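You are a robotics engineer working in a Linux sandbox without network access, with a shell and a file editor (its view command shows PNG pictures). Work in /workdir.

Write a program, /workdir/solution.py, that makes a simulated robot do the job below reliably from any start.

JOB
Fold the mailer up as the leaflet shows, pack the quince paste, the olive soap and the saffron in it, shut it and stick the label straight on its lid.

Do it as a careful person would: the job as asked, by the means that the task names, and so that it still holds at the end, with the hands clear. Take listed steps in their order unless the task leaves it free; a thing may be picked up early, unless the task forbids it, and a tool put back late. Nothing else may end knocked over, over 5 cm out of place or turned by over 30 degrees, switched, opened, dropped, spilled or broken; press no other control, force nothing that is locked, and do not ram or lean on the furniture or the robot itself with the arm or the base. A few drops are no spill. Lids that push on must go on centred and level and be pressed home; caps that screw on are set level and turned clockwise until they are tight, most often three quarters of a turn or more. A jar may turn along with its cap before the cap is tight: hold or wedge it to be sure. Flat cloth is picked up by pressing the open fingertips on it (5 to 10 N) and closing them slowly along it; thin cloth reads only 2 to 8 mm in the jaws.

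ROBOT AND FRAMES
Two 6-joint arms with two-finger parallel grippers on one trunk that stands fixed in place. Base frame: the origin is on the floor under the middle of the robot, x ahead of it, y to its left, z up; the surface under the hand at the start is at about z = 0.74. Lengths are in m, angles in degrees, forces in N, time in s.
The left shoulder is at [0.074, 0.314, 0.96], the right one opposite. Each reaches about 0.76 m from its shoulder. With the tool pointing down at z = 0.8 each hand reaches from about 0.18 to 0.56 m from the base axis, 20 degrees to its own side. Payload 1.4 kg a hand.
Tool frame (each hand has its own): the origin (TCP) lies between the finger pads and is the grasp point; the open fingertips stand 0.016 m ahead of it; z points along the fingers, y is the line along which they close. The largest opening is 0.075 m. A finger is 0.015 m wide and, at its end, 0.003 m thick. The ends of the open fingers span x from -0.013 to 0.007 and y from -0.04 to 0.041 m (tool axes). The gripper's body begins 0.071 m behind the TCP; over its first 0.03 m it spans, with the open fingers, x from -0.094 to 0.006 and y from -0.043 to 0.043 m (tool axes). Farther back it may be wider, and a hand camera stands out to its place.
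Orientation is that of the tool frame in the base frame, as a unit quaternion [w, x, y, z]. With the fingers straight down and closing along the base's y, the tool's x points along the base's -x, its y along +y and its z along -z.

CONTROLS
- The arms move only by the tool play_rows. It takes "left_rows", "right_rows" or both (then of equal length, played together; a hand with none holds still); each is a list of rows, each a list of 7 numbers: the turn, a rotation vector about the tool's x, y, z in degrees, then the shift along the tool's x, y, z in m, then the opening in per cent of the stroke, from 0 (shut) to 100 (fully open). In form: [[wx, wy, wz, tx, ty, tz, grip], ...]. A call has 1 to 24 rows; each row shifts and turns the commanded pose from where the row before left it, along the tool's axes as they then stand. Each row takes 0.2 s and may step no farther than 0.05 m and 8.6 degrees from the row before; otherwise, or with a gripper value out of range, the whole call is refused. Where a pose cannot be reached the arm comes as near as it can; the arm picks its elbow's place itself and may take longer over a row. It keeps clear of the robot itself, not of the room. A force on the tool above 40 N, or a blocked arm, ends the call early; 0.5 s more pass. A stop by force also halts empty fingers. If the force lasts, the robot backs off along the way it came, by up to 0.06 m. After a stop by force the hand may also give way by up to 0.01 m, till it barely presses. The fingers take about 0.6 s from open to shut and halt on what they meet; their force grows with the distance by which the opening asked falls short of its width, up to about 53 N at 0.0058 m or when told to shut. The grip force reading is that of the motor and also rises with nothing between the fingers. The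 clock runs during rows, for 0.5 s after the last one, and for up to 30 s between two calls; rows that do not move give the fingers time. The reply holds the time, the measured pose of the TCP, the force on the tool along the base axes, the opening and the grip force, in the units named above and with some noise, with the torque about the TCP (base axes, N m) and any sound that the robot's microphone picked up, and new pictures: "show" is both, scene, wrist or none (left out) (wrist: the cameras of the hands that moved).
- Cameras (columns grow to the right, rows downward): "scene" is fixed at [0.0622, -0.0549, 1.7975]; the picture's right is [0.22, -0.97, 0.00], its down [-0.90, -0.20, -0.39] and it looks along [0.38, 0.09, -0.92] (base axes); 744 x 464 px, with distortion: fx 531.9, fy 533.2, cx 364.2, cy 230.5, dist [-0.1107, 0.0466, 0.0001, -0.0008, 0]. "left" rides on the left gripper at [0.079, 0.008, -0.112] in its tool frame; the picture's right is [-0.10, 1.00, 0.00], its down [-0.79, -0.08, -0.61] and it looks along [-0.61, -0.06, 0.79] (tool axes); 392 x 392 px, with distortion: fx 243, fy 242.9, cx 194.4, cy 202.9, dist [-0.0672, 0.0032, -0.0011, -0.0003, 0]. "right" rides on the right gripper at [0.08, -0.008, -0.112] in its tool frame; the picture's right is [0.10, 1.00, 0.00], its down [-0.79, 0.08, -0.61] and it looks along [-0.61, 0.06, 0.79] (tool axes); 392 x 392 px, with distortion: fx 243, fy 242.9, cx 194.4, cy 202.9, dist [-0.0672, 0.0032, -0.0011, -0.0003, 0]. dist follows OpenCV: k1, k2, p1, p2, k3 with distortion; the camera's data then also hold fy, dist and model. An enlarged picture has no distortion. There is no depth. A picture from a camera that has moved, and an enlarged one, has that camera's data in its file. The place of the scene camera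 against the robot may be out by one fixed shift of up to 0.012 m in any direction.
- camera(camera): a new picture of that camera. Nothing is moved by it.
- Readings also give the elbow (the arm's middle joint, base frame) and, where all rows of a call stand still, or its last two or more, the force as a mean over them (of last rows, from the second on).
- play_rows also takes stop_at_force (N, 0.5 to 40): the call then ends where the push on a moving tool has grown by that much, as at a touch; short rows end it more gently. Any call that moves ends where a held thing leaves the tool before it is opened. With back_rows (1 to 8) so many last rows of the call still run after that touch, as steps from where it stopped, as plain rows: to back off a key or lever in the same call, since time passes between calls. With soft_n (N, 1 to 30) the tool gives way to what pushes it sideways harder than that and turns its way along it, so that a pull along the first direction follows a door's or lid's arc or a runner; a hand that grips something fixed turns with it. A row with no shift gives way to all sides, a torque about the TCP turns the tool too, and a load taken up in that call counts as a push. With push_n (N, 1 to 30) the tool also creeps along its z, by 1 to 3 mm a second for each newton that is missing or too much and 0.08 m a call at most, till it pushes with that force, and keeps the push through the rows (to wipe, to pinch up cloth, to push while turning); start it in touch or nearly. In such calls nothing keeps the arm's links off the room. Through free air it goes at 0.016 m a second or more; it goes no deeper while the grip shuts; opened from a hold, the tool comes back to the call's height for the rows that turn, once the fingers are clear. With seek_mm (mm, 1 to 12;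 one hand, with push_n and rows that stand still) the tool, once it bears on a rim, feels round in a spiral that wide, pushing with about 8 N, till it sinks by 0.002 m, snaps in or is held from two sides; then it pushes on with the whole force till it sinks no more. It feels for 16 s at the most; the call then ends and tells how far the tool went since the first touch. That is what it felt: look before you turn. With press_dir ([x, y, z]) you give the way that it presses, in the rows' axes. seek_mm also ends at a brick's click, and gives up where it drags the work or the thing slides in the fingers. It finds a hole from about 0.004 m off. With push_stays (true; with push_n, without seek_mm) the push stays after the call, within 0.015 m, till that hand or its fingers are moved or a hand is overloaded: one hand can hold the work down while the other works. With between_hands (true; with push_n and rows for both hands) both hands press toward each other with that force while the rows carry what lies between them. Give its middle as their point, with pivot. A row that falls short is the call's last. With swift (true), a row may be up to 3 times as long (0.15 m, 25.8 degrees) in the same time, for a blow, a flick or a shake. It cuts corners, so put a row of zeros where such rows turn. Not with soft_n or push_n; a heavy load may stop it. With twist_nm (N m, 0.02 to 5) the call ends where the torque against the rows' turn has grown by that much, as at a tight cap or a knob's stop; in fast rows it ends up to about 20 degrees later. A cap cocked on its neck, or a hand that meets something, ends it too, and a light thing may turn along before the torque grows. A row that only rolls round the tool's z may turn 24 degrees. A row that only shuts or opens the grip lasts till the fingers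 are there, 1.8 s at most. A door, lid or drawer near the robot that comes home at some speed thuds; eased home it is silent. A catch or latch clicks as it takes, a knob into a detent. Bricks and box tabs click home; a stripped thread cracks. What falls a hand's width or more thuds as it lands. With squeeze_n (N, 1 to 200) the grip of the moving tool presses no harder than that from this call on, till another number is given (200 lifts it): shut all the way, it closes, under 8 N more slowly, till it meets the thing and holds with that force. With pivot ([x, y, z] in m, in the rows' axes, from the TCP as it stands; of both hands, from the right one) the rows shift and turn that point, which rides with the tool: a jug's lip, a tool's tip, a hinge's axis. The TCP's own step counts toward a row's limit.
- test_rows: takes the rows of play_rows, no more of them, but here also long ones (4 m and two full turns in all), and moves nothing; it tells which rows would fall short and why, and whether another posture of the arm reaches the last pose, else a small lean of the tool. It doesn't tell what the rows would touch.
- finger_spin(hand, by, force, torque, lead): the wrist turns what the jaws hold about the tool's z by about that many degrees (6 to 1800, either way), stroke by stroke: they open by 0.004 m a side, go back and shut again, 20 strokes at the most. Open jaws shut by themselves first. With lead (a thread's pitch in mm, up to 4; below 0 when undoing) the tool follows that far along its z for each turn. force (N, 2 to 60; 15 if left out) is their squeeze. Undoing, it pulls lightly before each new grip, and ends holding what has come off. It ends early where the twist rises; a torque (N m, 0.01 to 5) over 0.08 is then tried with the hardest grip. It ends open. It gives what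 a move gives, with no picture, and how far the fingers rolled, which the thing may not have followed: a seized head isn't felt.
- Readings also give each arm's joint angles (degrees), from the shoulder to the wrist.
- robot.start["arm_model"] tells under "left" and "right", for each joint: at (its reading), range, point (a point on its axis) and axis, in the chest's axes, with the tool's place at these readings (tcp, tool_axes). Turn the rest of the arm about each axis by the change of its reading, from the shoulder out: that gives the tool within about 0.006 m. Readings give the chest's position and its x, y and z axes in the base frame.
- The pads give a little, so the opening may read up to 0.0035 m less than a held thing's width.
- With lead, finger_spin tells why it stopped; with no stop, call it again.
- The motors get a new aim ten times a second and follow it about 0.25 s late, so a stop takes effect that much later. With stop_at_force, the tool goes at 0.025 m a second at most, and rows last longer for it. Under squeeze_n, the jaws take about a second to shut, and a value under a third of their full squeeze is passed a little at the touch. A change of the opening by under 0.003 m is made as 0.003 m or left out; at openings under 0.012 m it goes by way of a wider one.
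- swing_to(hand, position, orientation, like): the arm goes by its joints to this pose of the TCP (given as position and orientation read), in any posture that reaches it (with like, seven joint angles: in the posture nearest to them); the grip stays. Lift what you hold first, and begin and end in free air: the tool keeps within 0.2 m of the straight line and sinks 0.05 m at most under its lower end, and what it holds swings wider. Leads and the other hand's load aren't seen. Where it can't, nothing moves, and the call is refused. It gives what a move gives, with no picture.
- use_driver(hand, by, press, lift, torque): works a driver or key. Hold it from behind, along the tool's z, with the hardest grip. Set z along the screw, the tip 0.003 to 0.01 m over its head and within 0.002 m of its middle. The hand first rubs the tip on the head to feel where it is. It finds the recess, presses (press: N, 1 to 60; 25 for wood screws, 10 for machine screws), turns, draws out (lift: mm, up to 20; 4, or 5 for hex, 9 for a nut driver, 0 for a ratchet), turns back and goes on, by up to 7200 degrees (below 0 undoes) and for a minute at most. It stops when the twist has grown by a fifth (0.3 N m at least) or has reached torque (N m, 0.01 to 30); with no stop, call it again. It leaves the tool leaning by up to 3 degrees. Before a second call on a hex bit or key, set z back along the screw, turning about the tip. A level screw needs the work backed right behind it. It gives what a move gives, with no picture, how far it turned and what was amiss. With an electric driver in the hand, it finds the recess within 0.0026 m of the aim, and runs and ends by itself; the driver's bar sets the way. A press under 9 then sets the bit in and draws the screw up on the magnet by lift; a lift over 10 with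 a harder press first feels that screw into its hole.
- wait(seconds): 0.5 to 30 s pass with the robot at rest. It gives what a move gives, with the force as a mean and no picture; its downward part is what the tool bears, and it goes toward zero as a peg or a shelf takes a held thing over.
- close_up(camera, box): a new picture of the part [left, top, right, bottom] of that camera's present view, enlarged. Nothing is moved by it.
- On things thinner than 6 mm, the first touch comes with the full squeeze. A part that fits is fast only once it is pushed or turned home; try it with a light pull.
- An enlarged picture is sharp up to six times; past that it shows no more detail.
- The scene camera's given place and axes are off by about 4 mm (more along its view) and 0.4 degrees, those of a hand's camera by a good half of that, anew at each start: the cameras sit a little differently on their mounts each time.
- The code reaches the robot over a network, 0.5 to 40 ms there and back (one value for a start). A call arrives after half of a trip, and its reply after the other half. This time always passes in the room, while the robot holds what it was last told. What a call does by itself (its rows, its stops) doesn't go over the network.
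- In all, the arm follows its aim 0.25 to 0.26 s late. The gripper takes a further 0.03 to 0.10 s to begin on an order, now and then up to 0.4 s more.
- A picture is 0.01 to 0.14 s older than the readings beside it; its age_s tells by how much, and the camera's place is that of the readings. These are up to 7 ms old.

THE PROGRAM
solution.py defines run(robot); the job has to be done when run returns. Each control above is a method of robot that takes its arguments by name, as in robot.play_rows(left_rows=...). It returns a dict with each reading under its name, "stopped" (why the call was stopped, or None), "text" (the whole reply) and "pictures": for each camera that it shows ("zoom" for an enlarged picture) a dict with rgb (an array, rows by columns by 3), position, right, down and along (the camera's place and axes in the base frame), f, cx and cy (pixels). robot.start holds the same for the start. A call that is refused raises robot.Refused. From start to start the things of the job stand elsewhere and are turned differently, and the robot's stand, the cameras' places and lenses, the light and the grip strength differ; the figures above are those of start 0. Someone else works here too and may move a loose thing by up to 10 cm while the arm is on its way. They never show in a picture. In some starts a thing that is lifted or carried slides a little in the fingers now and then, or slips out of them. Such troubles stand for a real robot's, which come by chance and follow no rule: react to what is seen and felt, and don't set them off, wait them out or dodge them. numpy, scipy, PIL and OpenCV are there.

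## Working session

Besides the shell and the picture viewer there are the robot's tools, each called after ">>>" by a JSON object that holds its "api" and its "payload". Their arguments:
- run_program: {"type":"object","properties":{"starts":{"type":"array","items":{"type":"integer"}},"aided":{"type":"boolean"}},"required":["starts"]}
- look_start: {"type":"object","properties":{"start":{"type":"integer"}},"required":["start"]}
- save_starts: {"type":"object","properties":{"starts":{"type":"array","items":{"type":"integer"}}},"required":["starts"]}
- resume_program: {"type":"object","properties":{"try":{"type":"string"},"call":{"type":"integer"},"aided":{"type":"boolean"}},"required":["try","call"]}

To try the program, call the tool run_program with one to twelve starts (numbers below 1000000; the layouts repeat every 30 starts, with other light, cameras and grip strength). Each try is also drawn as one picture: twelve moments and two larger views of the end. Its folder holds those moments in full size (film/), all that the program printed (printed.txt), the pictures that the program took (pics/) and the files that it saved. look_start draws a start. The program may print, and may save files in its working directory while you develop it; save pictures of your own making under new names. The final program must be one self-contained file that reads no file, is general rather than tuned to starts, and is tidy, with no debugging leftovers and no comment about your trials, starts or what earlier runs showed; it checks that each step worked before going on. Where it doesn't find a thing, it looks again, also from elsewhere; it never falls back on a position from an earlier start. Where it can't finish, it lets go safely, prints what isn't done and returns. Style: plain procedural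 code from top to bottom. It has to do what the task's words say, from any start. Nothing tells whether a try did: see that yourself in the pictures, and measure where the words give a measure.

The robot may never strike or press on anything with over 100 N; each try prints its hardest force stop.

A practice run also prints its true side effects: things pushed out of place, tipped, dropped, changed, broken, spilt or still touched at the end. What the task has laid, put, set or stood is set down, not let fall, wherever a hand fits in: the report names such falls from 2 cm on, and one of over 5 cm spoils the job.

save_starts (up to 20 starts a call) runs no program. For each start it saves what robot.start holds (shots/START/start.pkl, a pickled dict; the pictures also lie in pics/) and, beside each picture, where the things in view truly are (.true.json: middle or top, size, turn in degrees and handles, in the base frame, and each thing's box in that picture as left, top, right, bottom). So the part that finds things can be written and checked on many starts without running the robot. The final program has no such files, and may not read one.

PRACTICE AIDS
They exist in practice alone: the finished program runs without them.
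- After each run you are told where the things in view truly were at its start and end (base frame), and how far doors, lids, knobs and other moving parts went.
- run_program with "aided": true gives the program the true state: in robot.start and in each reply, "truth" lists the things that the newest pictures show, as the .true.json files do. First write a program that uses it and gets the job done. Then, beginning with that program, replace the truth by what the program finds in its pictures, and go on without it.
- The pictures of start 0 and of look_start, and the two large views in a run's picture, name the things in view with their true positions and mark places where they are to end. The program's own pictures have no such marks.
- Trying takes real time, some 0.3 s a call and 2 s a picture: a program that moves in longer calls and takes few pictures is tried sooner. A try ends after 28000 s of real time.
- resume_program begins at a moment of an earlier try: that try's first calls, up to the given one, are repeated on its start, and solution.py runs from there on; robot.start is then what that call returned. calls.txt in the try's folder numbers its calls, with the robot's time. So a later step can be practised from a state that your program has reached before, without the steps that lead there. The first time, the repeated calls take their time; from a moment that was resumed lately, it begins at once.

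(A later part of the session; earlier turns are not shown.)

```bash
cd /workdir; ls; wc -l src/*.py; awk 'length>120 {print FILENAME": "FNR": "length}' src/*.py
```

```text
dev
dev2
pics
runs
shots
solution.py
src
src_086
start0
  204 src/1_geometry.py
  328 src/2_motion.py
  402 src/3_vision.py
  151 src/4_fit.py
  229 src/5_goods.py
  440 src/6_fold.py
  259 src/7_close.py
   69 src/8_run.py
 2082 total
src/1_geometry.py: 188: 121
src/2_motion.py: 55: 125
src/3_vision.py: 268: 123
src/4_fit.py: 51: 122
src/4_fit.py: 56: 135
src/4_fit.py: 62: 127
src/4_fit.py: 80: 122
src/5_goods.py: 83: 126
src/5_goods.py: 87: 126
src/5_goods.py: 90: 130
src/5_goods.py: 177: 122
src/5_goods.py: 191: 122
src/5_goods.py: 203: 121
src/6_fold.py: 168: 122
src/6_fold.py: 185: 126
src/6_fold.py: 225: 123
src/6_fold.py: 249: 128
src/6_fold.py: 370: 128
src/6_fold.py: 371: 124
src/6_fold.py: 373: 123
src/6_fold.py: 388: 128
src/7_close.py: 59: 123
src/7_close.py: 92: 121
src/7_close.py: 118: 127
src/7_close.py: 173: 123
src/7_close.py: 195: 124
src/7_close.py: 239: 127
src/8_run.py: 22: 130
```

```bash
cd /workdir; cat src/1_geometry.py src/2_motion.py
```

```text
"""Folds a card mailer, packs three cartons into it, shuts it and sticks a label on its lid.

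Poses are 4x4 matrices in the base frame. A hand's pose is that of its fingers' ends, with the tool's axes.
The mailer's frame lies in the middle of its floor: X to its right, Y towards its lid, Z up.
"""
import itertools
import re

import cv2
import numpy as np
from scipy.optimize import least_squares
from scipy.spatial.transform import Rotation

TABLE = 0.74
CARD = 0.003
STROKE = 0.075
HANDS = ("left", "right")
OTHER = {"left": "right", "right": "left"}
SIGN = {"left": -1, "right": 1}
X, Y, UP = np.eye(3)
S = {}


class Trouble(Exception):
    """A step did not go as it should."""


class Slip(Trouble):
    """What a hand carried has left it."""


def require(condition, complaint):
    if not condition:
        raise Trouble(complaint)


# ---------------------------------------------------------------- geometry

def unit(v):
    return np.asarray(v, float) / (np.linalg.norm(v) + 1e-12)


def rot(axis, degrees):
    return cv2.Rodrigues(unit(axis) * np.radians(degrees))[0]


def rotvec(R):
    return np.degrees(Rotation.from_matrix(R).as_rotvec())


def cos_sin(degrees):
    return np.cos(np.radians(degrees)), np.sin(np.radians(degrees))


def frame(R, p):
    T = np.eye(4)
    T[:3, :3], T[:3, 3] = R, p
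    return T


def shift(p):
    return frame(np.eye(3), p)


def hinge(point, axis, degrees):
    R = rot(axis, degrees)
    return frame(R, point - R @ point)


def apply(T, points):
    return np.asarray(points, float) @ T[:3, :3].T + T[:3, 3]


def level(x, y, yaw, z=TABLE + CARD / 2):
    return frame(rot(UP, yaw), [x, y, z])


def yaw_of(T):
    return np.degrees(np.arctan2(T[1, 0], T[0, 0]))


def apart(a, b):
    """Distance and angle between two poses."""
    return np.linalg.norm(b[:3, 3] - a[:3, 3]), np.linalg.norm(rotvec(a[:3, :3].T @ b[:3, :3]))


def between(a, b, n):
    turn = rotvec(a[:3, :3].T @ b[:3, :3])
    return [frame(a[:3, :3] @ rot(turn, t * np.linalg.norm(turn)), a[:3, 3] + t * (b[:3, 3] - a[:3, 3]))
            for t in np.arange(1, n + 1) / n]


def raised(T, height):
    return shift(height * UP) @ T


def backed(T, distance):
    return T @ shift([0, 0, -distance])


def tool_axes(pointing, camera):
    """Tool axes with the fingers along `pointing` and the camera's side towards `camera`."""
    z = unit(pointing)
    x = unit(camera - z * (z @ camera))
    return np.column_stack([x, np.cross(z, x), z])


def corners(size):
    """Corners of a block that stands on the origin."""
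    return np.array(list(itertools.product((-0.5, 0.5), (-0.5, 0.5), (0, 1)))) * size


def distance_to(T, size, points):
    """How near the points come to a block that stands at T."""
    local = apply(np.linalg.inv(T), points) - size[2] / 2 * UP
    return np.linalg.norm(np.maximum(np.abs(local) - np.divide(size, 2), 0), axis=-1).min()


def rim(T, size):
    """Points round the foot of a block that stands at T."""
    return apply(T, border(corners(size)[[0, 4, 6, 2], :2], 0.01)[0])


# ---------------------------------------------------------------- the things

SIZES = {"olive soap": (0.06, 0.04, 0.018), "quince paste": (0.075, 0.048, 0.018), "saffron": (0.052, 0.036, 0.017),
         "label": (0.056, 0.084, 0.0002), "feeder": (0.12, 0.118, 0.076)}
CARTONS = ("olive soap", "quince paste", "saffron")


def mailer_panels():
    """For each panel its parent, a point on its crease, the crease's axis and its outline in the flat blank."""
    def mirrored(half):
        return half + [(-x, y) for x, y in half[::-1]]
    panels = {
        "base": (None, None, None, mirrored([(.0932, -.054), (.0932, .054)])),
        "front": ("base", -.054 * Y, -X,
                  mirrored([(.004, -.1085), (.009, -.1122), (.0107, -.1183), (.09, -.1183), (.09, -.054)])),
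        "back": ("base", .054 * Y, X, mirrored([(.09, .054), (.09, .119)])),
        "lid": ("back", .119 * Y, X, mirrored([(.0824, .119), (.0824, .2237)])),
        "tuck": ("lid", .2237 * Y, X,
                 mirrored([(.0772, .2237), (.0772, .2605), (.074, .2716), (.0658, .2795), (.0547, .2826)]))}
    ear = [(.09, .0575), (.135, .0575), (.139, .0614), (.139, .1013), (.1144, .1155), (.09, .117)]
    wing = [(.0824, .1215), (.0946, .1234), (.107, .13), (.119, .141), (.129, .153), (.1377, .1657), (.1377, .1973),
            (.0824, .2167)]
    outer = [(.0932, -.054), (.0985, -.0555), (.158, -.0555), (.158, .0555), (.0985, .0555), (.0932, .054)]
    top = [(.158, -.0515), (.1652, -.0512), (.1652, .0512), (.158, .0515)]
    inner = [(.1652, -.0512), (.227, -.048), (.227, .048), (.1652, .0512)]
    for side, s in SIGN.items():
        for name, parent, x, outline in (
                ("front ear", "front", .0897, [(x, -y) for x, y in ear[::-1]]), ("back ear", "back", .0897, ear),
                ("wing", "lid", .082, wing), ("outer", "base", .0932, outer), ("top", f"{side} outer", .1582, top),
                ("inner", f"{side} top", .1652, inner)):
            panels[f"{side} {name}"] = (parent, s * x * X, -s * Y, [(s * x, y) for x, y in outline[::s]])
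    return panels


PANELS = mailer_panels()


def panel_frames(angles):
    """Where the flat blank's frame lies for each panel, in the mailer's frame, with the creases at these angles."""
    frames = {"base": np.eye(4)}
    for name, (parent, point, axis, _) in PANELS.items():
        if parent:
            frames[name] = frames[parent] @ hinge(point, axis, angles.get(name, 0.0))
    return frames


def border(outline, step):
    """Points along an outline, with their outward normals."""
    outline = np.c_[outline, np.zeros(len(outline))]
    points, normals = [], []
    for a, b in zip(outline, np.roll(outline, -1, 0)):
        n = max(1, round(np.linalg.norm(b - a) / step))
        points += [a + t * (b - a) for t in (np.arange(n) + 0.5) / n]
        normals += [np.cross(unit(b - a), UP)] * n
    return np.array(points), np.array(normals)


def within(name, point):
    return cv2.pointPolygonTest(np.float32(PANELS[name][3]), (float(point[0]), float(point[1])), False) >= 0


def cut_edge():
    """Points on the upper side of the flat blank's cut edge, with their outward normals."""
    points, normals = map(np.vstack, zip(*(border(panel[3], 0.005) for panel in PANELS.values())))
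    free = [not any(within(name, p + d * n) for name in PANELS for d in (0.001, 0.005)) for p, n in zip(points, normals)]
    return points[free] + CARD / 2 * UP, normals[free]


OUTLINE, OUTWARD = cut_edge()


def blank_mask(yaw, half, cell):
    """The flat blank on a square grid whose columns run along x and rows along y."""
    n = round(half / cell)
    mask = np.zeros((2 * n + 1, 2 * n + 1), np.uint8)
    for panel in PANELS.values():
        outline = np.array(panel[3]) @ rot(UP, yaw)[:2, :2].T / cell + n
        cv2.fillPoly(mask, [np.int32(np.round(outline * 16))], 1, shift=4)
    return mask


# ---------------------------------------------------------------- the arms

JOINTS = [0, 1, 3, 4, 5, 6]
TIP = shift([0, 0, 0.016])
SINK = -0.0015 * UP
STIFFNESS = np.radians([80.0, 80.0, 80.0, 10.0, 10.0, 10.0])  # of the servos, N m a degree
FLEX = np.array([0.05, 0.05, 0.06, 0.45, 0.9, 0.5])  # give behind the encoders, degrees a N m
LAG = np.array([0.25, 1.0, 0.55, 0.6, 0.5, 0.45])  # degrees that friction holds a joint back
SAG = np.array([0.0, 0.14, 0.08, 0.0, 0.0, 0.0])
MASSES = np.array([0, 1.3, 1.0, 0.4, 0.4, 0.7])
MOST_GIVE = 0.08
MOST_TRIM = 3.0
NO_FORCE = np.zeros(3)


def read_pose(hand):
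    w, x, y, z = S["reply"][hand + "_orientation"]
    return frame(Rotation.from_quat([x, y, z, w]).as_matrix(), S["reply"][hand + "_position"])


def read_joints(hand):
    return np.array(S["reply"][hand + "_joint angles"])[JOINTS]


def opening(hand):
    return S["reply"][hand + "_opening"]


def begin(robot):
    """Sets up what is known of the arms. `errors` holds joint zeros, base shift and the camera's mount."""
    S.clear()
    S.update(robot=robot, reply=robot.start, M=np.eye(4), angles={}, things={}, card={}, held=None, load=None,
             clicks=0, latched=[])
    S["scene"] = {**robot.start["pictures"]["scene"], "correction": np.eye(4)}
    chest = np.array(robot.start["chest position"])
    for hand in HANDS:
        model = robot.start["arm_model"][hand]
        S[hand] = dict(
            zero=np.array(model["at"])[JOINTS], range=np.array(model["range"])[JOINTS].T,
            points=np.array(model["point"])[JOINTS] + chest, axes=np.array([unit(model["axis"][j]) for j in JOINTS]),
            tool=frame(Rotation.from_matrix(np.array(model["tool_axes"]).T).as_matrix(), model["tcp"] + chest),
            errors=np.zeros(15), contact=np.zeros(3), way=np.zeros(6), gap=STROKE, sightings=[])
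        start_afresh(hand)


def start_afresh(hand):
    """Takes the measured pose for the commanded one."""
    S[hand].update(command=read_pose(hand), sent=read_joints(hand), push=NO_FORCE)
    S[hand]["aim"] = joints(hand)


def settle(hand):
    """Makes the measured pose the commanded one, for the robot too."""
    S[hand]["command"], reading = read_pose(hand), S["reply"]
    call("swing_to", hand=hand, position=list(reading[hand + "_position"]), orientation=list(reading[hand + "_orientation"]),
         like=list(reading[hand + "_joint angles"]))


def call(name, **arguments):
    try:
        reply = getattr(S["robot"], name)(**arguments)
    except S["robot"].Refused as refusal:
        raise Trouble(f"{name} was refused: {refusal}")
    if "left_position" in reply:
        S["reply"] = reply
        S["clicks"] += any("heard" in line and "click" in line for line in reply["text"].splitlines())
    return reply


def chain(hand, q):
    """The TCP's pose, the joints' points and the joints' axes at the joint angles q."""
    arm, T, points, axes = S[hand], np.eye(4), [], []
    for point, axis, turn in zip(arm["points"], arm["axes"], q - arm["zero"]):
        points.append(apply(T, point))
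        axes.append(T[:3, :3] @ axis)
        T = T @ hinge(point, axis, turn)
    return T @ arm["tool"], np.array(points), np.array(axes)


def torques(hand, q, push, weight=0.0):
    """Joint torques from what the fingers push against and from the arm's weight."""
    T, points, axes = chain(hand, q)
    centres = np.array([points[0], points[1:3].mean(0), points[2:4].mean(0), *points[3:5], apply(T, [-0.03, 0, -0.1])])
    moments = np.cumsum((MASSES[:, None] * centres)[::-1], 0)[::-1] - np.cumsum(MASSES[::-1])[::-1, None] * points
    levers = apply(T @ TIP, S[hand]["contact"]) - points
    return (axes * (np.cross(moments, -9.8 * weight * UP) - np.cross(levers, push))).sum(1)


def joints(hand):
    """The joints' true angles."""
    q = read_joints(hand)
    return q + S[hand]["errors"][:6] + FLEX * torques(hand, q, S[hand]["push"], 1.0)


def tip_at(hand, q):
    return shift(S[hand]["errors"][6:9] + SINK) @ chain(hand, q)[0] @ TIP


def pose(hand):
    return tip_at(hand, joints(hand))


def aimed(hand):
    return tip_at(hand, S[hand]["aim"])


def limits(hand):
    """The joints' usable range, short of their stops and of a stretched elbow."""
    low, high = S[hand]["range"] + S[hand]["errors"][:6]
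    return low + [2, 2, 20, 2, 2, 2], high - 2


def solve_joints(hand, T, q):
    """Joint angles near q for the pose T and by how much they miss it; at a joint's limit the attitude gives way."""
    low, high = limits(hand)
    goal, tried = shift(-S[hand]["errors"][6:9] - SINK) @ T, []
    for _ in range(50):
        now, points, axes = chain(hand, q)
        now = now @ TIP
        error = np.r_[goal[:3, 3] - now[:3, 3], np.radians(rotvec(goal[:3, :3] @ now[:3, :3].T))]
        tried.append((q, np.linalg.norm(error[:3]) / 0.003 + np.degrees(np.linalg.norm(error[3:])) / 10))
        J = np.vstack([np.cross(axes, now[:3, 3] - points).T, axes.T])
        step = np.linalg.lstsq(np.vstack([J, 0.01 * np.eye(6)]), np.r_[error, np.zeros(6)], rcond=None)[0]
        stuck = ((q <= low) & (step < 0)) | ((q >= high) & (step > 0))
        if stuck.any():
            weights = np.repeat([1, 0.02], 3)
            J = np.vstack([weights[:, None] * J * ~stuck, 0.002 * np.eye(6)])
            step = np.linalg.lstsq(J, np.r_[weights * error, np.zeros(6)], rcond=None)[0]
        if np.abs(step).max() < 1e-4:
            break
        q = np.clip(q + np.degrees(step) * min(1, 0.4 / np.abs(step).max()), low, high)
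    return min(tried, key=lambda result: result[1])


def best_joints(hand, T):
    """As solve_joints, in whichever posture reaches T; a miss under 1 is near enough."""
    tried = []
    for roll in (0, -80, 80):
        tried.append(solve_joints(hand, T, np.array([30.0 * SIGN[hand], 40, 85, 30, 90, roll])))
        if tried[-1][1] < 0.1:
            break
    return min(tried, key=lambda result: result[1])


def track(hand, way, step, turn):
    """Rows of (joints, force, gap) along straight lines through a pose, or a list of poses.

    A pose may come in a tuple with the force to push with there (in the mailer's frame) and the jaws' gap.
    """
    q, T, force, gap, rows = S[hand]["aim"], aimed(hand), S[hand]["push"], S[hand]["gap"], []
    for stop in way if isinstance(way, list) else [way]:
        goal, push, *wanted = stop if isinstance(stop, tuple) else (stop, NO_FORCE)
        push, wanted = S["M"][:3, :3] @ push, wanted[0] if wanted else gap
        distance, angle = apart(T, goal)
        n = int(np.ceil(max(distance / step, angle / turn, np.linalg.norm(push - force) / 7, 1e-6)))
        for t, P in zip(np.arange(1, n + 1) / n, between(T, goal, n)):
            q, miss = solve_joints(hand, P, q)
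            require(miss < 1, f"the {hand} hand can't reach")
            f = force + t * (push - force)
            give = apart(chain(hand, q - torques(hand, q, f) / STIFFNESS)[0], chain(hand, q)[0])[0]
            rows.append((q, f * min(1, MOST_GIVE / (give + 1e-9)), gap + t * (wanted - gap)))
        T, force, gap = goal, push, wanted
    return rows


def by_joints(hand, way):
    """Rows of (joints, force, gap) that turn all joints evenly from pose to pose."""
    start, rows = S[hand]["aim"], []
    for T in way if isinstance(way, list) else [way]:
        goal, miss = best_joints(hand, T)
        require(miss < 1, f"the {hand} hand can't reach")
        poses = [tip_at(hand, q) for q in np.linspace(start, goal, 9)]
        n = 8 * np.max([np.divide(apart(a, b), (0.04, 7.5)) for a, b in zip(poses, poses[1:])])
        n = int(max(n, np.abs(goal - start).max() / 8)) + 1
        rows += [(q, NO_FORCE, S[hand]["gap"]) for q in np.linspace(start, goal, n + 1)[1:]]
        start = goal
    return rows


def next_row(hand, q, force, gap):
    """The row that brings the soft arm to q while it pushes with that force."""
    arm = S[hand]
    sent = q - arm["errors"][:6] - FLEX * torques(hand, q, force, 1.0) - torques(hand, q, force) / STIFFNESS
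    arm["way"] = np.clip(arm["way"] + (sent - arm["sent"]) / 0.15, -1, 1)
    target = np.clip(sent - SAG + LAG * arm["way"], arm["range"][0] + 1.2, arm["range"][1] - 1.2)
    move = np.linalg.inv(arm["command"]) @ chain(hand, target)[0]
    turn, offset = rotvec(move[:3, :3]), move[:3, 3]
    turn, offset = unit(turn) * min(np.linalg.norm(turn), 8.5), unit(offset) * min(np.linalg.norm(offset), 0.049)
    arm.update(command=arm["command"] @ frame(rot(turn, np.linalg.norm(turn)), offset), aim=q, push=force, sent=sent,
               gap=gap)
    return [float(v) for v in (*turn, *offset, np.clip(100 * gap / STROKE, 0, 100))]


def missing_force(hand):
    """The further push that would bring the fingers to where they are aimed."""
    levers = np.array([torques(hand, S[hand]["aim"], direction) for direction in np.eye(3)])
    return np.linalg.solve(levers * np.radians(1 / STIFFNESS) @ levers.T, (aimed(hand) - pose(hand))[:3, 3])


def drive(paths, hold=0, feel=None, **options):
    """Plays the hands' rows together, and the last of them `hold` more times.

    The forces are eased where the robot would take them for a block or for a move against its own body.
    The hand named by `feel` goes a few rows at a time and trims its force so as to stay on its way.
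    """
    total, done, ease = max(map(len, paths.values())) + hold, 0, 1.0
    trim = dict.fromkeys(paths, NO_FORCE)
    while done < total:
        span, before = range(done, min(done + (3 if feel else 24), total)), {hand: dict(S[hand]) for hand in paths}
        rows = {hand + "_rows": [next_row(hand, q, ease * (force + trim[hand]), gap)
                                 for q, force, gap in (path[min(k, len(path) - 1)] for k in span)]
                for hand, path in paths.items()}
        verdict = call("test_rows", **rows)["text"]
        if "fall short" in verdict:
            for hand in paths:
                S[hand].update(before[hand])
            ease -= 0.15
            require(ease > 0.3, verdict)
            continue
        reply = call("play_rows", **rows, **options)
        stopped, done = reply["stopped"] or "", span.stop
        on_course = all(apart(pose(hand), aimed(hand))[0] < 0.02 for hand in paths)
        if "held thing" in stopped and S["load"] not in paths or "blocked" in stopped and on_course and ease > 0.6:
            done = span.start + int(re.search(r"row (\d+)", stopped).group(1)) - 1
            total, ease = total + 2, ease - 0.15 * ("blocked" in stopped)
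            for hand in HANDS:
                S[hand]["command"] = read_pose(hand)
                if hand not in paths and S[hand]["push"].any():
                    drive({hand: [(S[hand]["aim"], S[hand]["push"], S[hand]["gap"])]}, hold=2)
        elif stopped:
            for hand in HANDS:
                start_afresh(hand)
            raise (Slip if "held thing" in stopped else Trouble)(stopped)
        elif short := re.search(r"out of reach.*?row (\d+)", reply["text"]):
            done, total, ease = span.start + int(short.group(1)), total + 2, ease - 0.15
            for hand in paths:
                settle(hand)
            require(ease > 0.5, "a move fell short")
        elif feel:
            wanted = trim[feel] + 0.7 * missing_force(feel)
            trim[feel] = unit(wanted) * min(np.linalg.norm(wanted), MOST_TRIM)


def allowed(hand, way, gap):
    """Whether the robot finds that the hand can go through these poses without meeting its body."""
    qs = [q - S[hand]["errors"][:6] for q, _, _ in by_joints(hand, way)]
    poses = [S[hand]["command"], *(chain(hand, q)[0] for q in qs[::-(len(qs) // 24 + 1)][::-1])]
    moves = [np.linalg.inv(a) @ b for a, b in zip(poses, poses[1:])]
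    rows = [[float(v) for v in (*rotvec(move[:3, :3]), *move[:3, 3], 100 * gap / STROKE)] for move in moves]
    return "fall short" not in call("test_rows", **{hand + "_rows": rows})["text"]


def go(hand, way, other=None, gap=None, step=0.008, turn=5.0, **options):
    """Moves a hand, and the other one along with it if it has a way too, in straight lines."""
    if gap is not None:
        S[hand]["gap"] = gap
    ways = {hand: way, OTHER[hand]: other}
    drive({h: track(h, w, step, turn) for h, w in ways.items() if w is not None}, **options)


def fly(hand, way, other=None, gap=None, **options):
    """As go, but through free air and by the joints; a gap is for both hands."""
    ways = {h: w for h, w in ((hand, way), (OTHER[hand], other)) if w is not None}
    for h in ways if gap is not None else ():
        S[h]["gap"] = gap
    drive({h: by_joints(h, w) for h, w in ways.items()}, **options)


def pause(seconds):
    call("wait", seconds=seconds)


def at(point, pointing, camera):
    """A hand's pose given in the mailer's frame."""
    return S["M"] @ frame(tool_axes(pointing, np.asarray(camera, float)), point)


def shifted(T, offset):
    return shift(S["M"][:3, :3] @ offset) @ T


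def finger(T, x=0.0, y=0.0):
    """The hand's pose that puts the point (x, y) of the fingers' ends at T."""
    return T @ shift([-x, -y, 0])


def resting(T):
    """The hand's pose that puts the lowest corner of the shut fingers at T."""
    return finger(T, 0.006 if T[2, 0] < 0 else -0.008, -0.003 * np.sign(T[2, 1]))


def turned(T, point, axis, degrees):
    """T turned about a line given in the mailer's frame."""
    return hinge(apply(S["M"], point), S["M"][:3, :3] @ axis, degrees) @ T


def fingertip(hand):
    """Where the hand touches, in the mailer's frame."""
    return apply(np.linalg.inv(S["M"]) @ pose(hand), S[hand]["contact"])


def shoulder(hand):
    return S[hand]["points"][0] * [1, 1, 0]


def nearer_hand(T):
    return "left" if T[1, 3] > 0.05 else "right"


def parked(hand):
    s = SIGN[hand]
    return frame(tool_axes([0.1, -0.15 * s, -1], np.array([-1, s, 0])), [0.22, -0.48 * s, 0.97])


def park():
    fly("left", parked("left"), parked("right"), gap=STROKE, hold=1)


def standby(hand):
    """A pose beside the mailer from which the hand's camera sees it."""
    s = SIGN[hand]
    return frame(tool_axes([0.2 - 0.1 * s, 1.05 * s, -1], -X), S["M"][:3, 3] + [0.015 * s - 0.085, -0.235 * s, 0.17])


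def stand_by():
    fly("left", standby("left"), standby("right"), gap=0.0, hold=1)
```

```bash
cd /workdir; cat src/5_goods.py
```

```text
# ---------------------------------------------------------------- handling the cartons

PLATE = shift([0.057, 0, 0.845]), (0.2, 1.0, 0.05)
FINGER_SECTIONS = ((0, -.008, .003), (.015, -.018, .005), (.03, -.028, .007), (.045, -.042, .013), (.058, -.057, .018),
                   (.073, -.092, .024), (.105, -.094, .024))  # distance from the end, far edge, thickness


def hand_points(gap):
    fingers = [(x, s * (gap / 2 + thick), -d) for s in (1, -1) for d, edge, thick in FINGER_SECTIONS
               for x in np.linspace(edge, 0.006, 4)]
    camera = list(itertools.product((0.066, 0.104), (-0.022, 0.022), (-0.116, -0.152)))
    wrist = list(itertools.product((-0.075, -0.013), (-0.031, 0.031), (-0.16, -0.21)))
    return np.array(fingers + camera + wrist)


def room_at(points, but):
    """How near these points come to any of the things but some."""
    return min((distance_to(*thing, points) for name, thing in S["things"].items() if name not in but), default=1.0)


def fits(hand, T, gap, but=(), room=0.006):
    """Whether the hand reaches T with ease and keeps clear of the robot and of all things but some."""
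    points = apply(T, hand_points(gap))
    if room_at(points, but) < room:
        return False
    q, miss = best_joints(hand, T)
    low, high = limits(hand)
    return (miss < 0.1 and min(*(q - low), *(high - q)) > 2
            and distance_to(*PLATE, points - S[hand]["errors"][6:9]) > 0.015
            and distance_to(*PLATE, chain(hand, q)[1][3:5]) > 0.065)


def carton_grip(bearing, lean):
    """The hand's pose in the frame of a carton's foot; it points along the bearing and leans back from it."""
    u, (c, s) = rot(UP, bearing) @ X, cos_sin(lean)
    return frame(tool_axes(s * u - c * UP, -u), 0.006 * s * u + (0.004 + 0.006 * s) * UP)


def width_of(name, bearing):
    return SIZES[name][1 - round(bearing / 90) % 2]


def can_grip(name, hand, C, bearing, lean, skew=0):
    T, gap = C @ carton_grip(bearing + skew, lean), min(width_of(name, bearing) + 0.022, STROKE)
    way = [raised(T, height) for height in (0.12, 0.06, 0)]
    return all(fits(hand, T, gap, but=[name]) for T in way[::-1]) and allowed(hand, way, gap)


def packing_grip(name, C):
    """A grip (hand, bearing, lean) with which the carton at C goes into the mailer, or None."""
    hand, bearings, leans = ("right", (90, 270), (15, 10)) if name == "saffron" else ("left", (0, 180), (28, 22, 35))
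    grips = [(hand, bearing, lean) for lean in leans for bearing in bearings]
    return next((grip for grip in grips if can_grip(name, hand, C, *grip[1:])), None)


def any_grip(name, C):
    """Any grip (hand, bearing, lean, skew) on the carton at C, or None; the jaws turn it straight by the skew."""
    hand = "right" if name == "saffron" else "left"
    bearings = (0, 180) if name == "quince paste" else (0, 180, 90, 270)
    grips = [(hand, b, lean, skew) for skew in (0, 15, -15, 25, -25) for lean in (20, 5, 35, 45, 55) for b in bearings]
    return next((grip for grip in grips if can_grip(name, hand, C, *grip[1:])), None)


def out_of_the_way(name, C):
    y = apply(C, corners(SIZES[name]))[:, 1]
    return y.max() < -0.14 if name == "saffron" else y.min() > 0.44


def waiting_place(name, hand, bearing, lean):
    """A free place beside the work where this grip can set the carton down, and from which it can be packed."""
    ys = (-0.21, -0.26, -0.31, -0.36, -0.41) if hand == "right" else (0.49, 0.52)
    spots = sorted(itertools.product(np.arange(0.38, 0.56, 0.02), ys), key=lambda p: abs(p[0] - 0.38) + abs(p[1]))
    for (x, y), turn in itertools.product(spots, (0, -30, 30, -60, 60)):
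        out = np.array([x, y, 0]) - shoulder(hand)
        C = level(x, y, np.degrees(np.arctan2(out[1], out[0])) + turn - bearing, TABLE)
        if (room_at(rim(C, SIZES[name]), [name]) > 0.03 and out_of_the_way(name, C)
                and can_grip(name, hand, C, bearing, lean) and packing_grip(name, C)):
            return C
    raise Trouble(f"there is no room for the {name}")


def shove(name):
    """Tips a standing carton over, or draws a flat one by its top to where it can be gripped; tells whether there is room."""
    C, size = S["things"][name]
    flat, hand = size == SIZES[name], nearer_hand(C)
    out = unit(C[:3, 3] - TABLE * UP - shoulder(hand))
    moves = [distance * rot(UP, bearing) @ X for distance in (0.06, 0.1) for bearing in (0, 45, -45, 90, -90, 135, -135, 180)]
    for move in moves if flat else (size[2] * C[:3, 1], -size[2] * C[:3, 1]):
        goal, u = shift(move) @ C, unit(move)
        if room_at(rim(goal, SIZES[name]), [name]) < 0.01 or goal[0, 3] < min(C[0, 3], 0.36) or flat and not any_grip(name, goal):
            continue
        for lean, roll in itertools.product((0, 0.4, 0.8, -0.5, -0.8), (0, 90, -90)):
            spot = size[2] * UP if flat else (size[2] - 0.012) * UP - (size[1] / 2 + 0.02) * u
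            start = resting(frame(tool_axes(lean * out - UP, rot(UP, roll) @ -out), C[:3, 3] + spot))
            end = shift(move if flat else 0.6 * move + 0.014 * u) @ start
            way = [shift(0.04 * out + 0.08 * UP) @ start, raised(start, 0.012), start, end, raised(end, 0.07)]
            if all(fits(hand, T, 0.0, [name]) for T in way) and allowed(hand, way, 0.0):
                down, along = -4 * flat * UP, 2 * flat * S["M"][:3, :3].T @ u
                fly(hand, way[0], gap=0.0)
                go(hand, [way[1], start, (start, down), (start, down + along), (end, down + along)], step=0.006, hold=1)
                go(hand, [end, way[-1]], step=0.02)
                fly(hand, parked(hand), hold=1)
                return True
    return False


def pick(name, hand, bearing, lean, skew=0):
    """Takes the carton up, unless a last look from close by shows it elsewhere; tells whether the hand holds it."""
    C, G, width = S["things"][name][0], carton_grip(bearing + skew, lean), width_of(name, bearing)
    fly(hand, [raised(C @ G, 0.12), raised(C @ G, 0.06)], gap=min(width + 0.025, STROKE))
    pic = snapshot(hand)
    seen, size = fit_thing(name, pic, C, 0.7) or (C, SIZES[name] if stands_out(name, pic, C) else None)
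    if size == SIZES[name] and np.all(np.less(apart(C, seen), (0.015, 12))):
        go(hand, [raised(seen @ G, 0.025), seen @ G], step=0.012, hold=6, feel=hand)
        go(hand, seen @ G, gap=width - 0.004, squeeze_n=7, hold=3)
        if -0.003 < opening(hand) - width < 0.0015:
            S["load"], S["taken"] = hand, (seen @ G, width)
            go(hand, raised(seen @ G, 0.11), step=0.02)
            return True
        go(hand, seen @ G, gap=min(width + 0.02, STROKE), hold=1)
    go(hand, raised(C @ G, 0.12), step=0.025)
    fly(hand, parked(hand), hold=1)
    return False


def set_down(hand, way, width, feel=None):
    """Lowers the carton along the way and opens the jaws just wide enough to leave it."""
    go(hand, way, step=0.004, hold=1, feel=feel)
    S["load"] = None
    go(hand, aimed(hand), gap=width + 0.006, hold=1)


def put_back(hand):
    """Returns the carton in the hand to where it was taken from."""
    T, width = S["taken"]
    try:
        go(hand, raised(pose(hand), max(TABLE + 0.11 - pose(hand)[2, 3], 0)), step=0.02)
        fly(hand, raised(T, 0.11))
        set_down(hand, T, width)
    except Trouble as trouble:
        print(f"The carton can't be put back: {trouble}.")


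def after_slip(hand):
    S["load"] = None
    T = aimed(hand)
    go(hand, raised(T, max(TABLE + 0.11 - T[2, 3], 0)), step=0.025)
    fly(hand, parked(hand), hold=1)


def set_aside(name):
    """Moves a carton towards where it can wait and be packed from; tells whether a hand could get at it."""
    C, size = S["things"][name]
    grip = any_grip(name, C) if size == SIZES[name] else None
    if grip is None:
        return shove(name)
    hand, bearing, lean, _ = grip
    goal = waiting_place(name, hand, bearing, lean)
    T = goal @ carton_grip(bearing, lean)
    try:
        if pick(name, *grip):
            fly(hand, raised(T, 0.11))
            go(hand, raised(T, 0.015), step=0.02)
            set_down(hand, T, width_of(name, bearing))
            S["things"][name] = goal, size
            go(hand, raised(T, 0.1), step=0.025)
            fly(hand, parked(hand), hold=1)
    except Slip:
        after_slip(hand)
    return True


def clear_table():
    """Finds the cartons and the feeder, and moves those cartons that lie in the way of the folding."""
    find("label")
    for _ in range(12):
        astray = [name for name in CARTONS if not out_of_the_way(name, find(name)) or S["things"][name][1] != SIZES[name]]
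        if not astray:
            return
        require(any(set_aside(name) for name in astray), f"no hand gets at the {astray[0]}")
    raise Trouble("the cartons stay in the way")


def inside(name):
    """Whether the carton lies within the mailer's walls."""
    x, y, _ = apply(np.linalg.inv(S["M"]), S["things"][name][0][:3, 3])
    return abs(x) < 0.075 and abs(y) < 0.045


def stow(name, hand, bearing, lean, xs):
    """Brings the carton in over the front wall at the first of the xs, lowers it at the second, slides it to the last."""
    def place(x, height):
        turn, y = (90, 0.004) if hand == "left" else (180, 0.0)
        return S["M"] @ level(x, y, turn - bearing, CARD / 2 + height)

    def spot(x, height, y=0.0):
        return shifted(place(x, height) @ carton_grip(bearing, lean), y * Y)
    entry, low, end = xs
    before = shifted(spot(entry, 0.095, -0.051), SIGN[hand] * 0.03 * X)
    aside = shifted(before, SIGN[hand] * 0.16 * X)
    fly(hand, aside)
    go(hand, [before, spot(entry, 0.085, -0.006), spot(entry, 0.04, -0.006), spot(low, 0.024)], step=0.02)
    set_down(hand, [spot(low, 0.002), spot(end, 0.002), spot(end, 0.002), spot(end, 0.0)], width_of(name, bearing), hand)
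    go(hand, spot(end, 0.075), step=0.025)
    seen = fit_thing(name, snapshot(hand), place(end, 0.0), 0.3)
    go(hand, [before, aside], step=0.025)
    park()
    S["things"][name] = seen or (place(end, 0.0), SIZES[name])
    return seen


def pack(name, xs):
    """Puts a carton into the mailer, its long side from front to back."""
    for _ in range(7):
        grip = packing_grip(name, find(name))
        if inside(name):
            return
        if grip is None or S["things"][name][1] != SIZES[name]:
            require(set_aside(name), f"no hand gets at the {name}")
            continue
        fly(OTHER[grip[0]], standby(OTHER[grip[0]]), hold=1)
        see()
        try:
            if pick(name, *grip) and stow(name, *grip, xs) and inside(name):
                return
        except Slip:
            after_slip(grip[0])
        park()
    raise Trouble(f"the {name} could not be packed")
```

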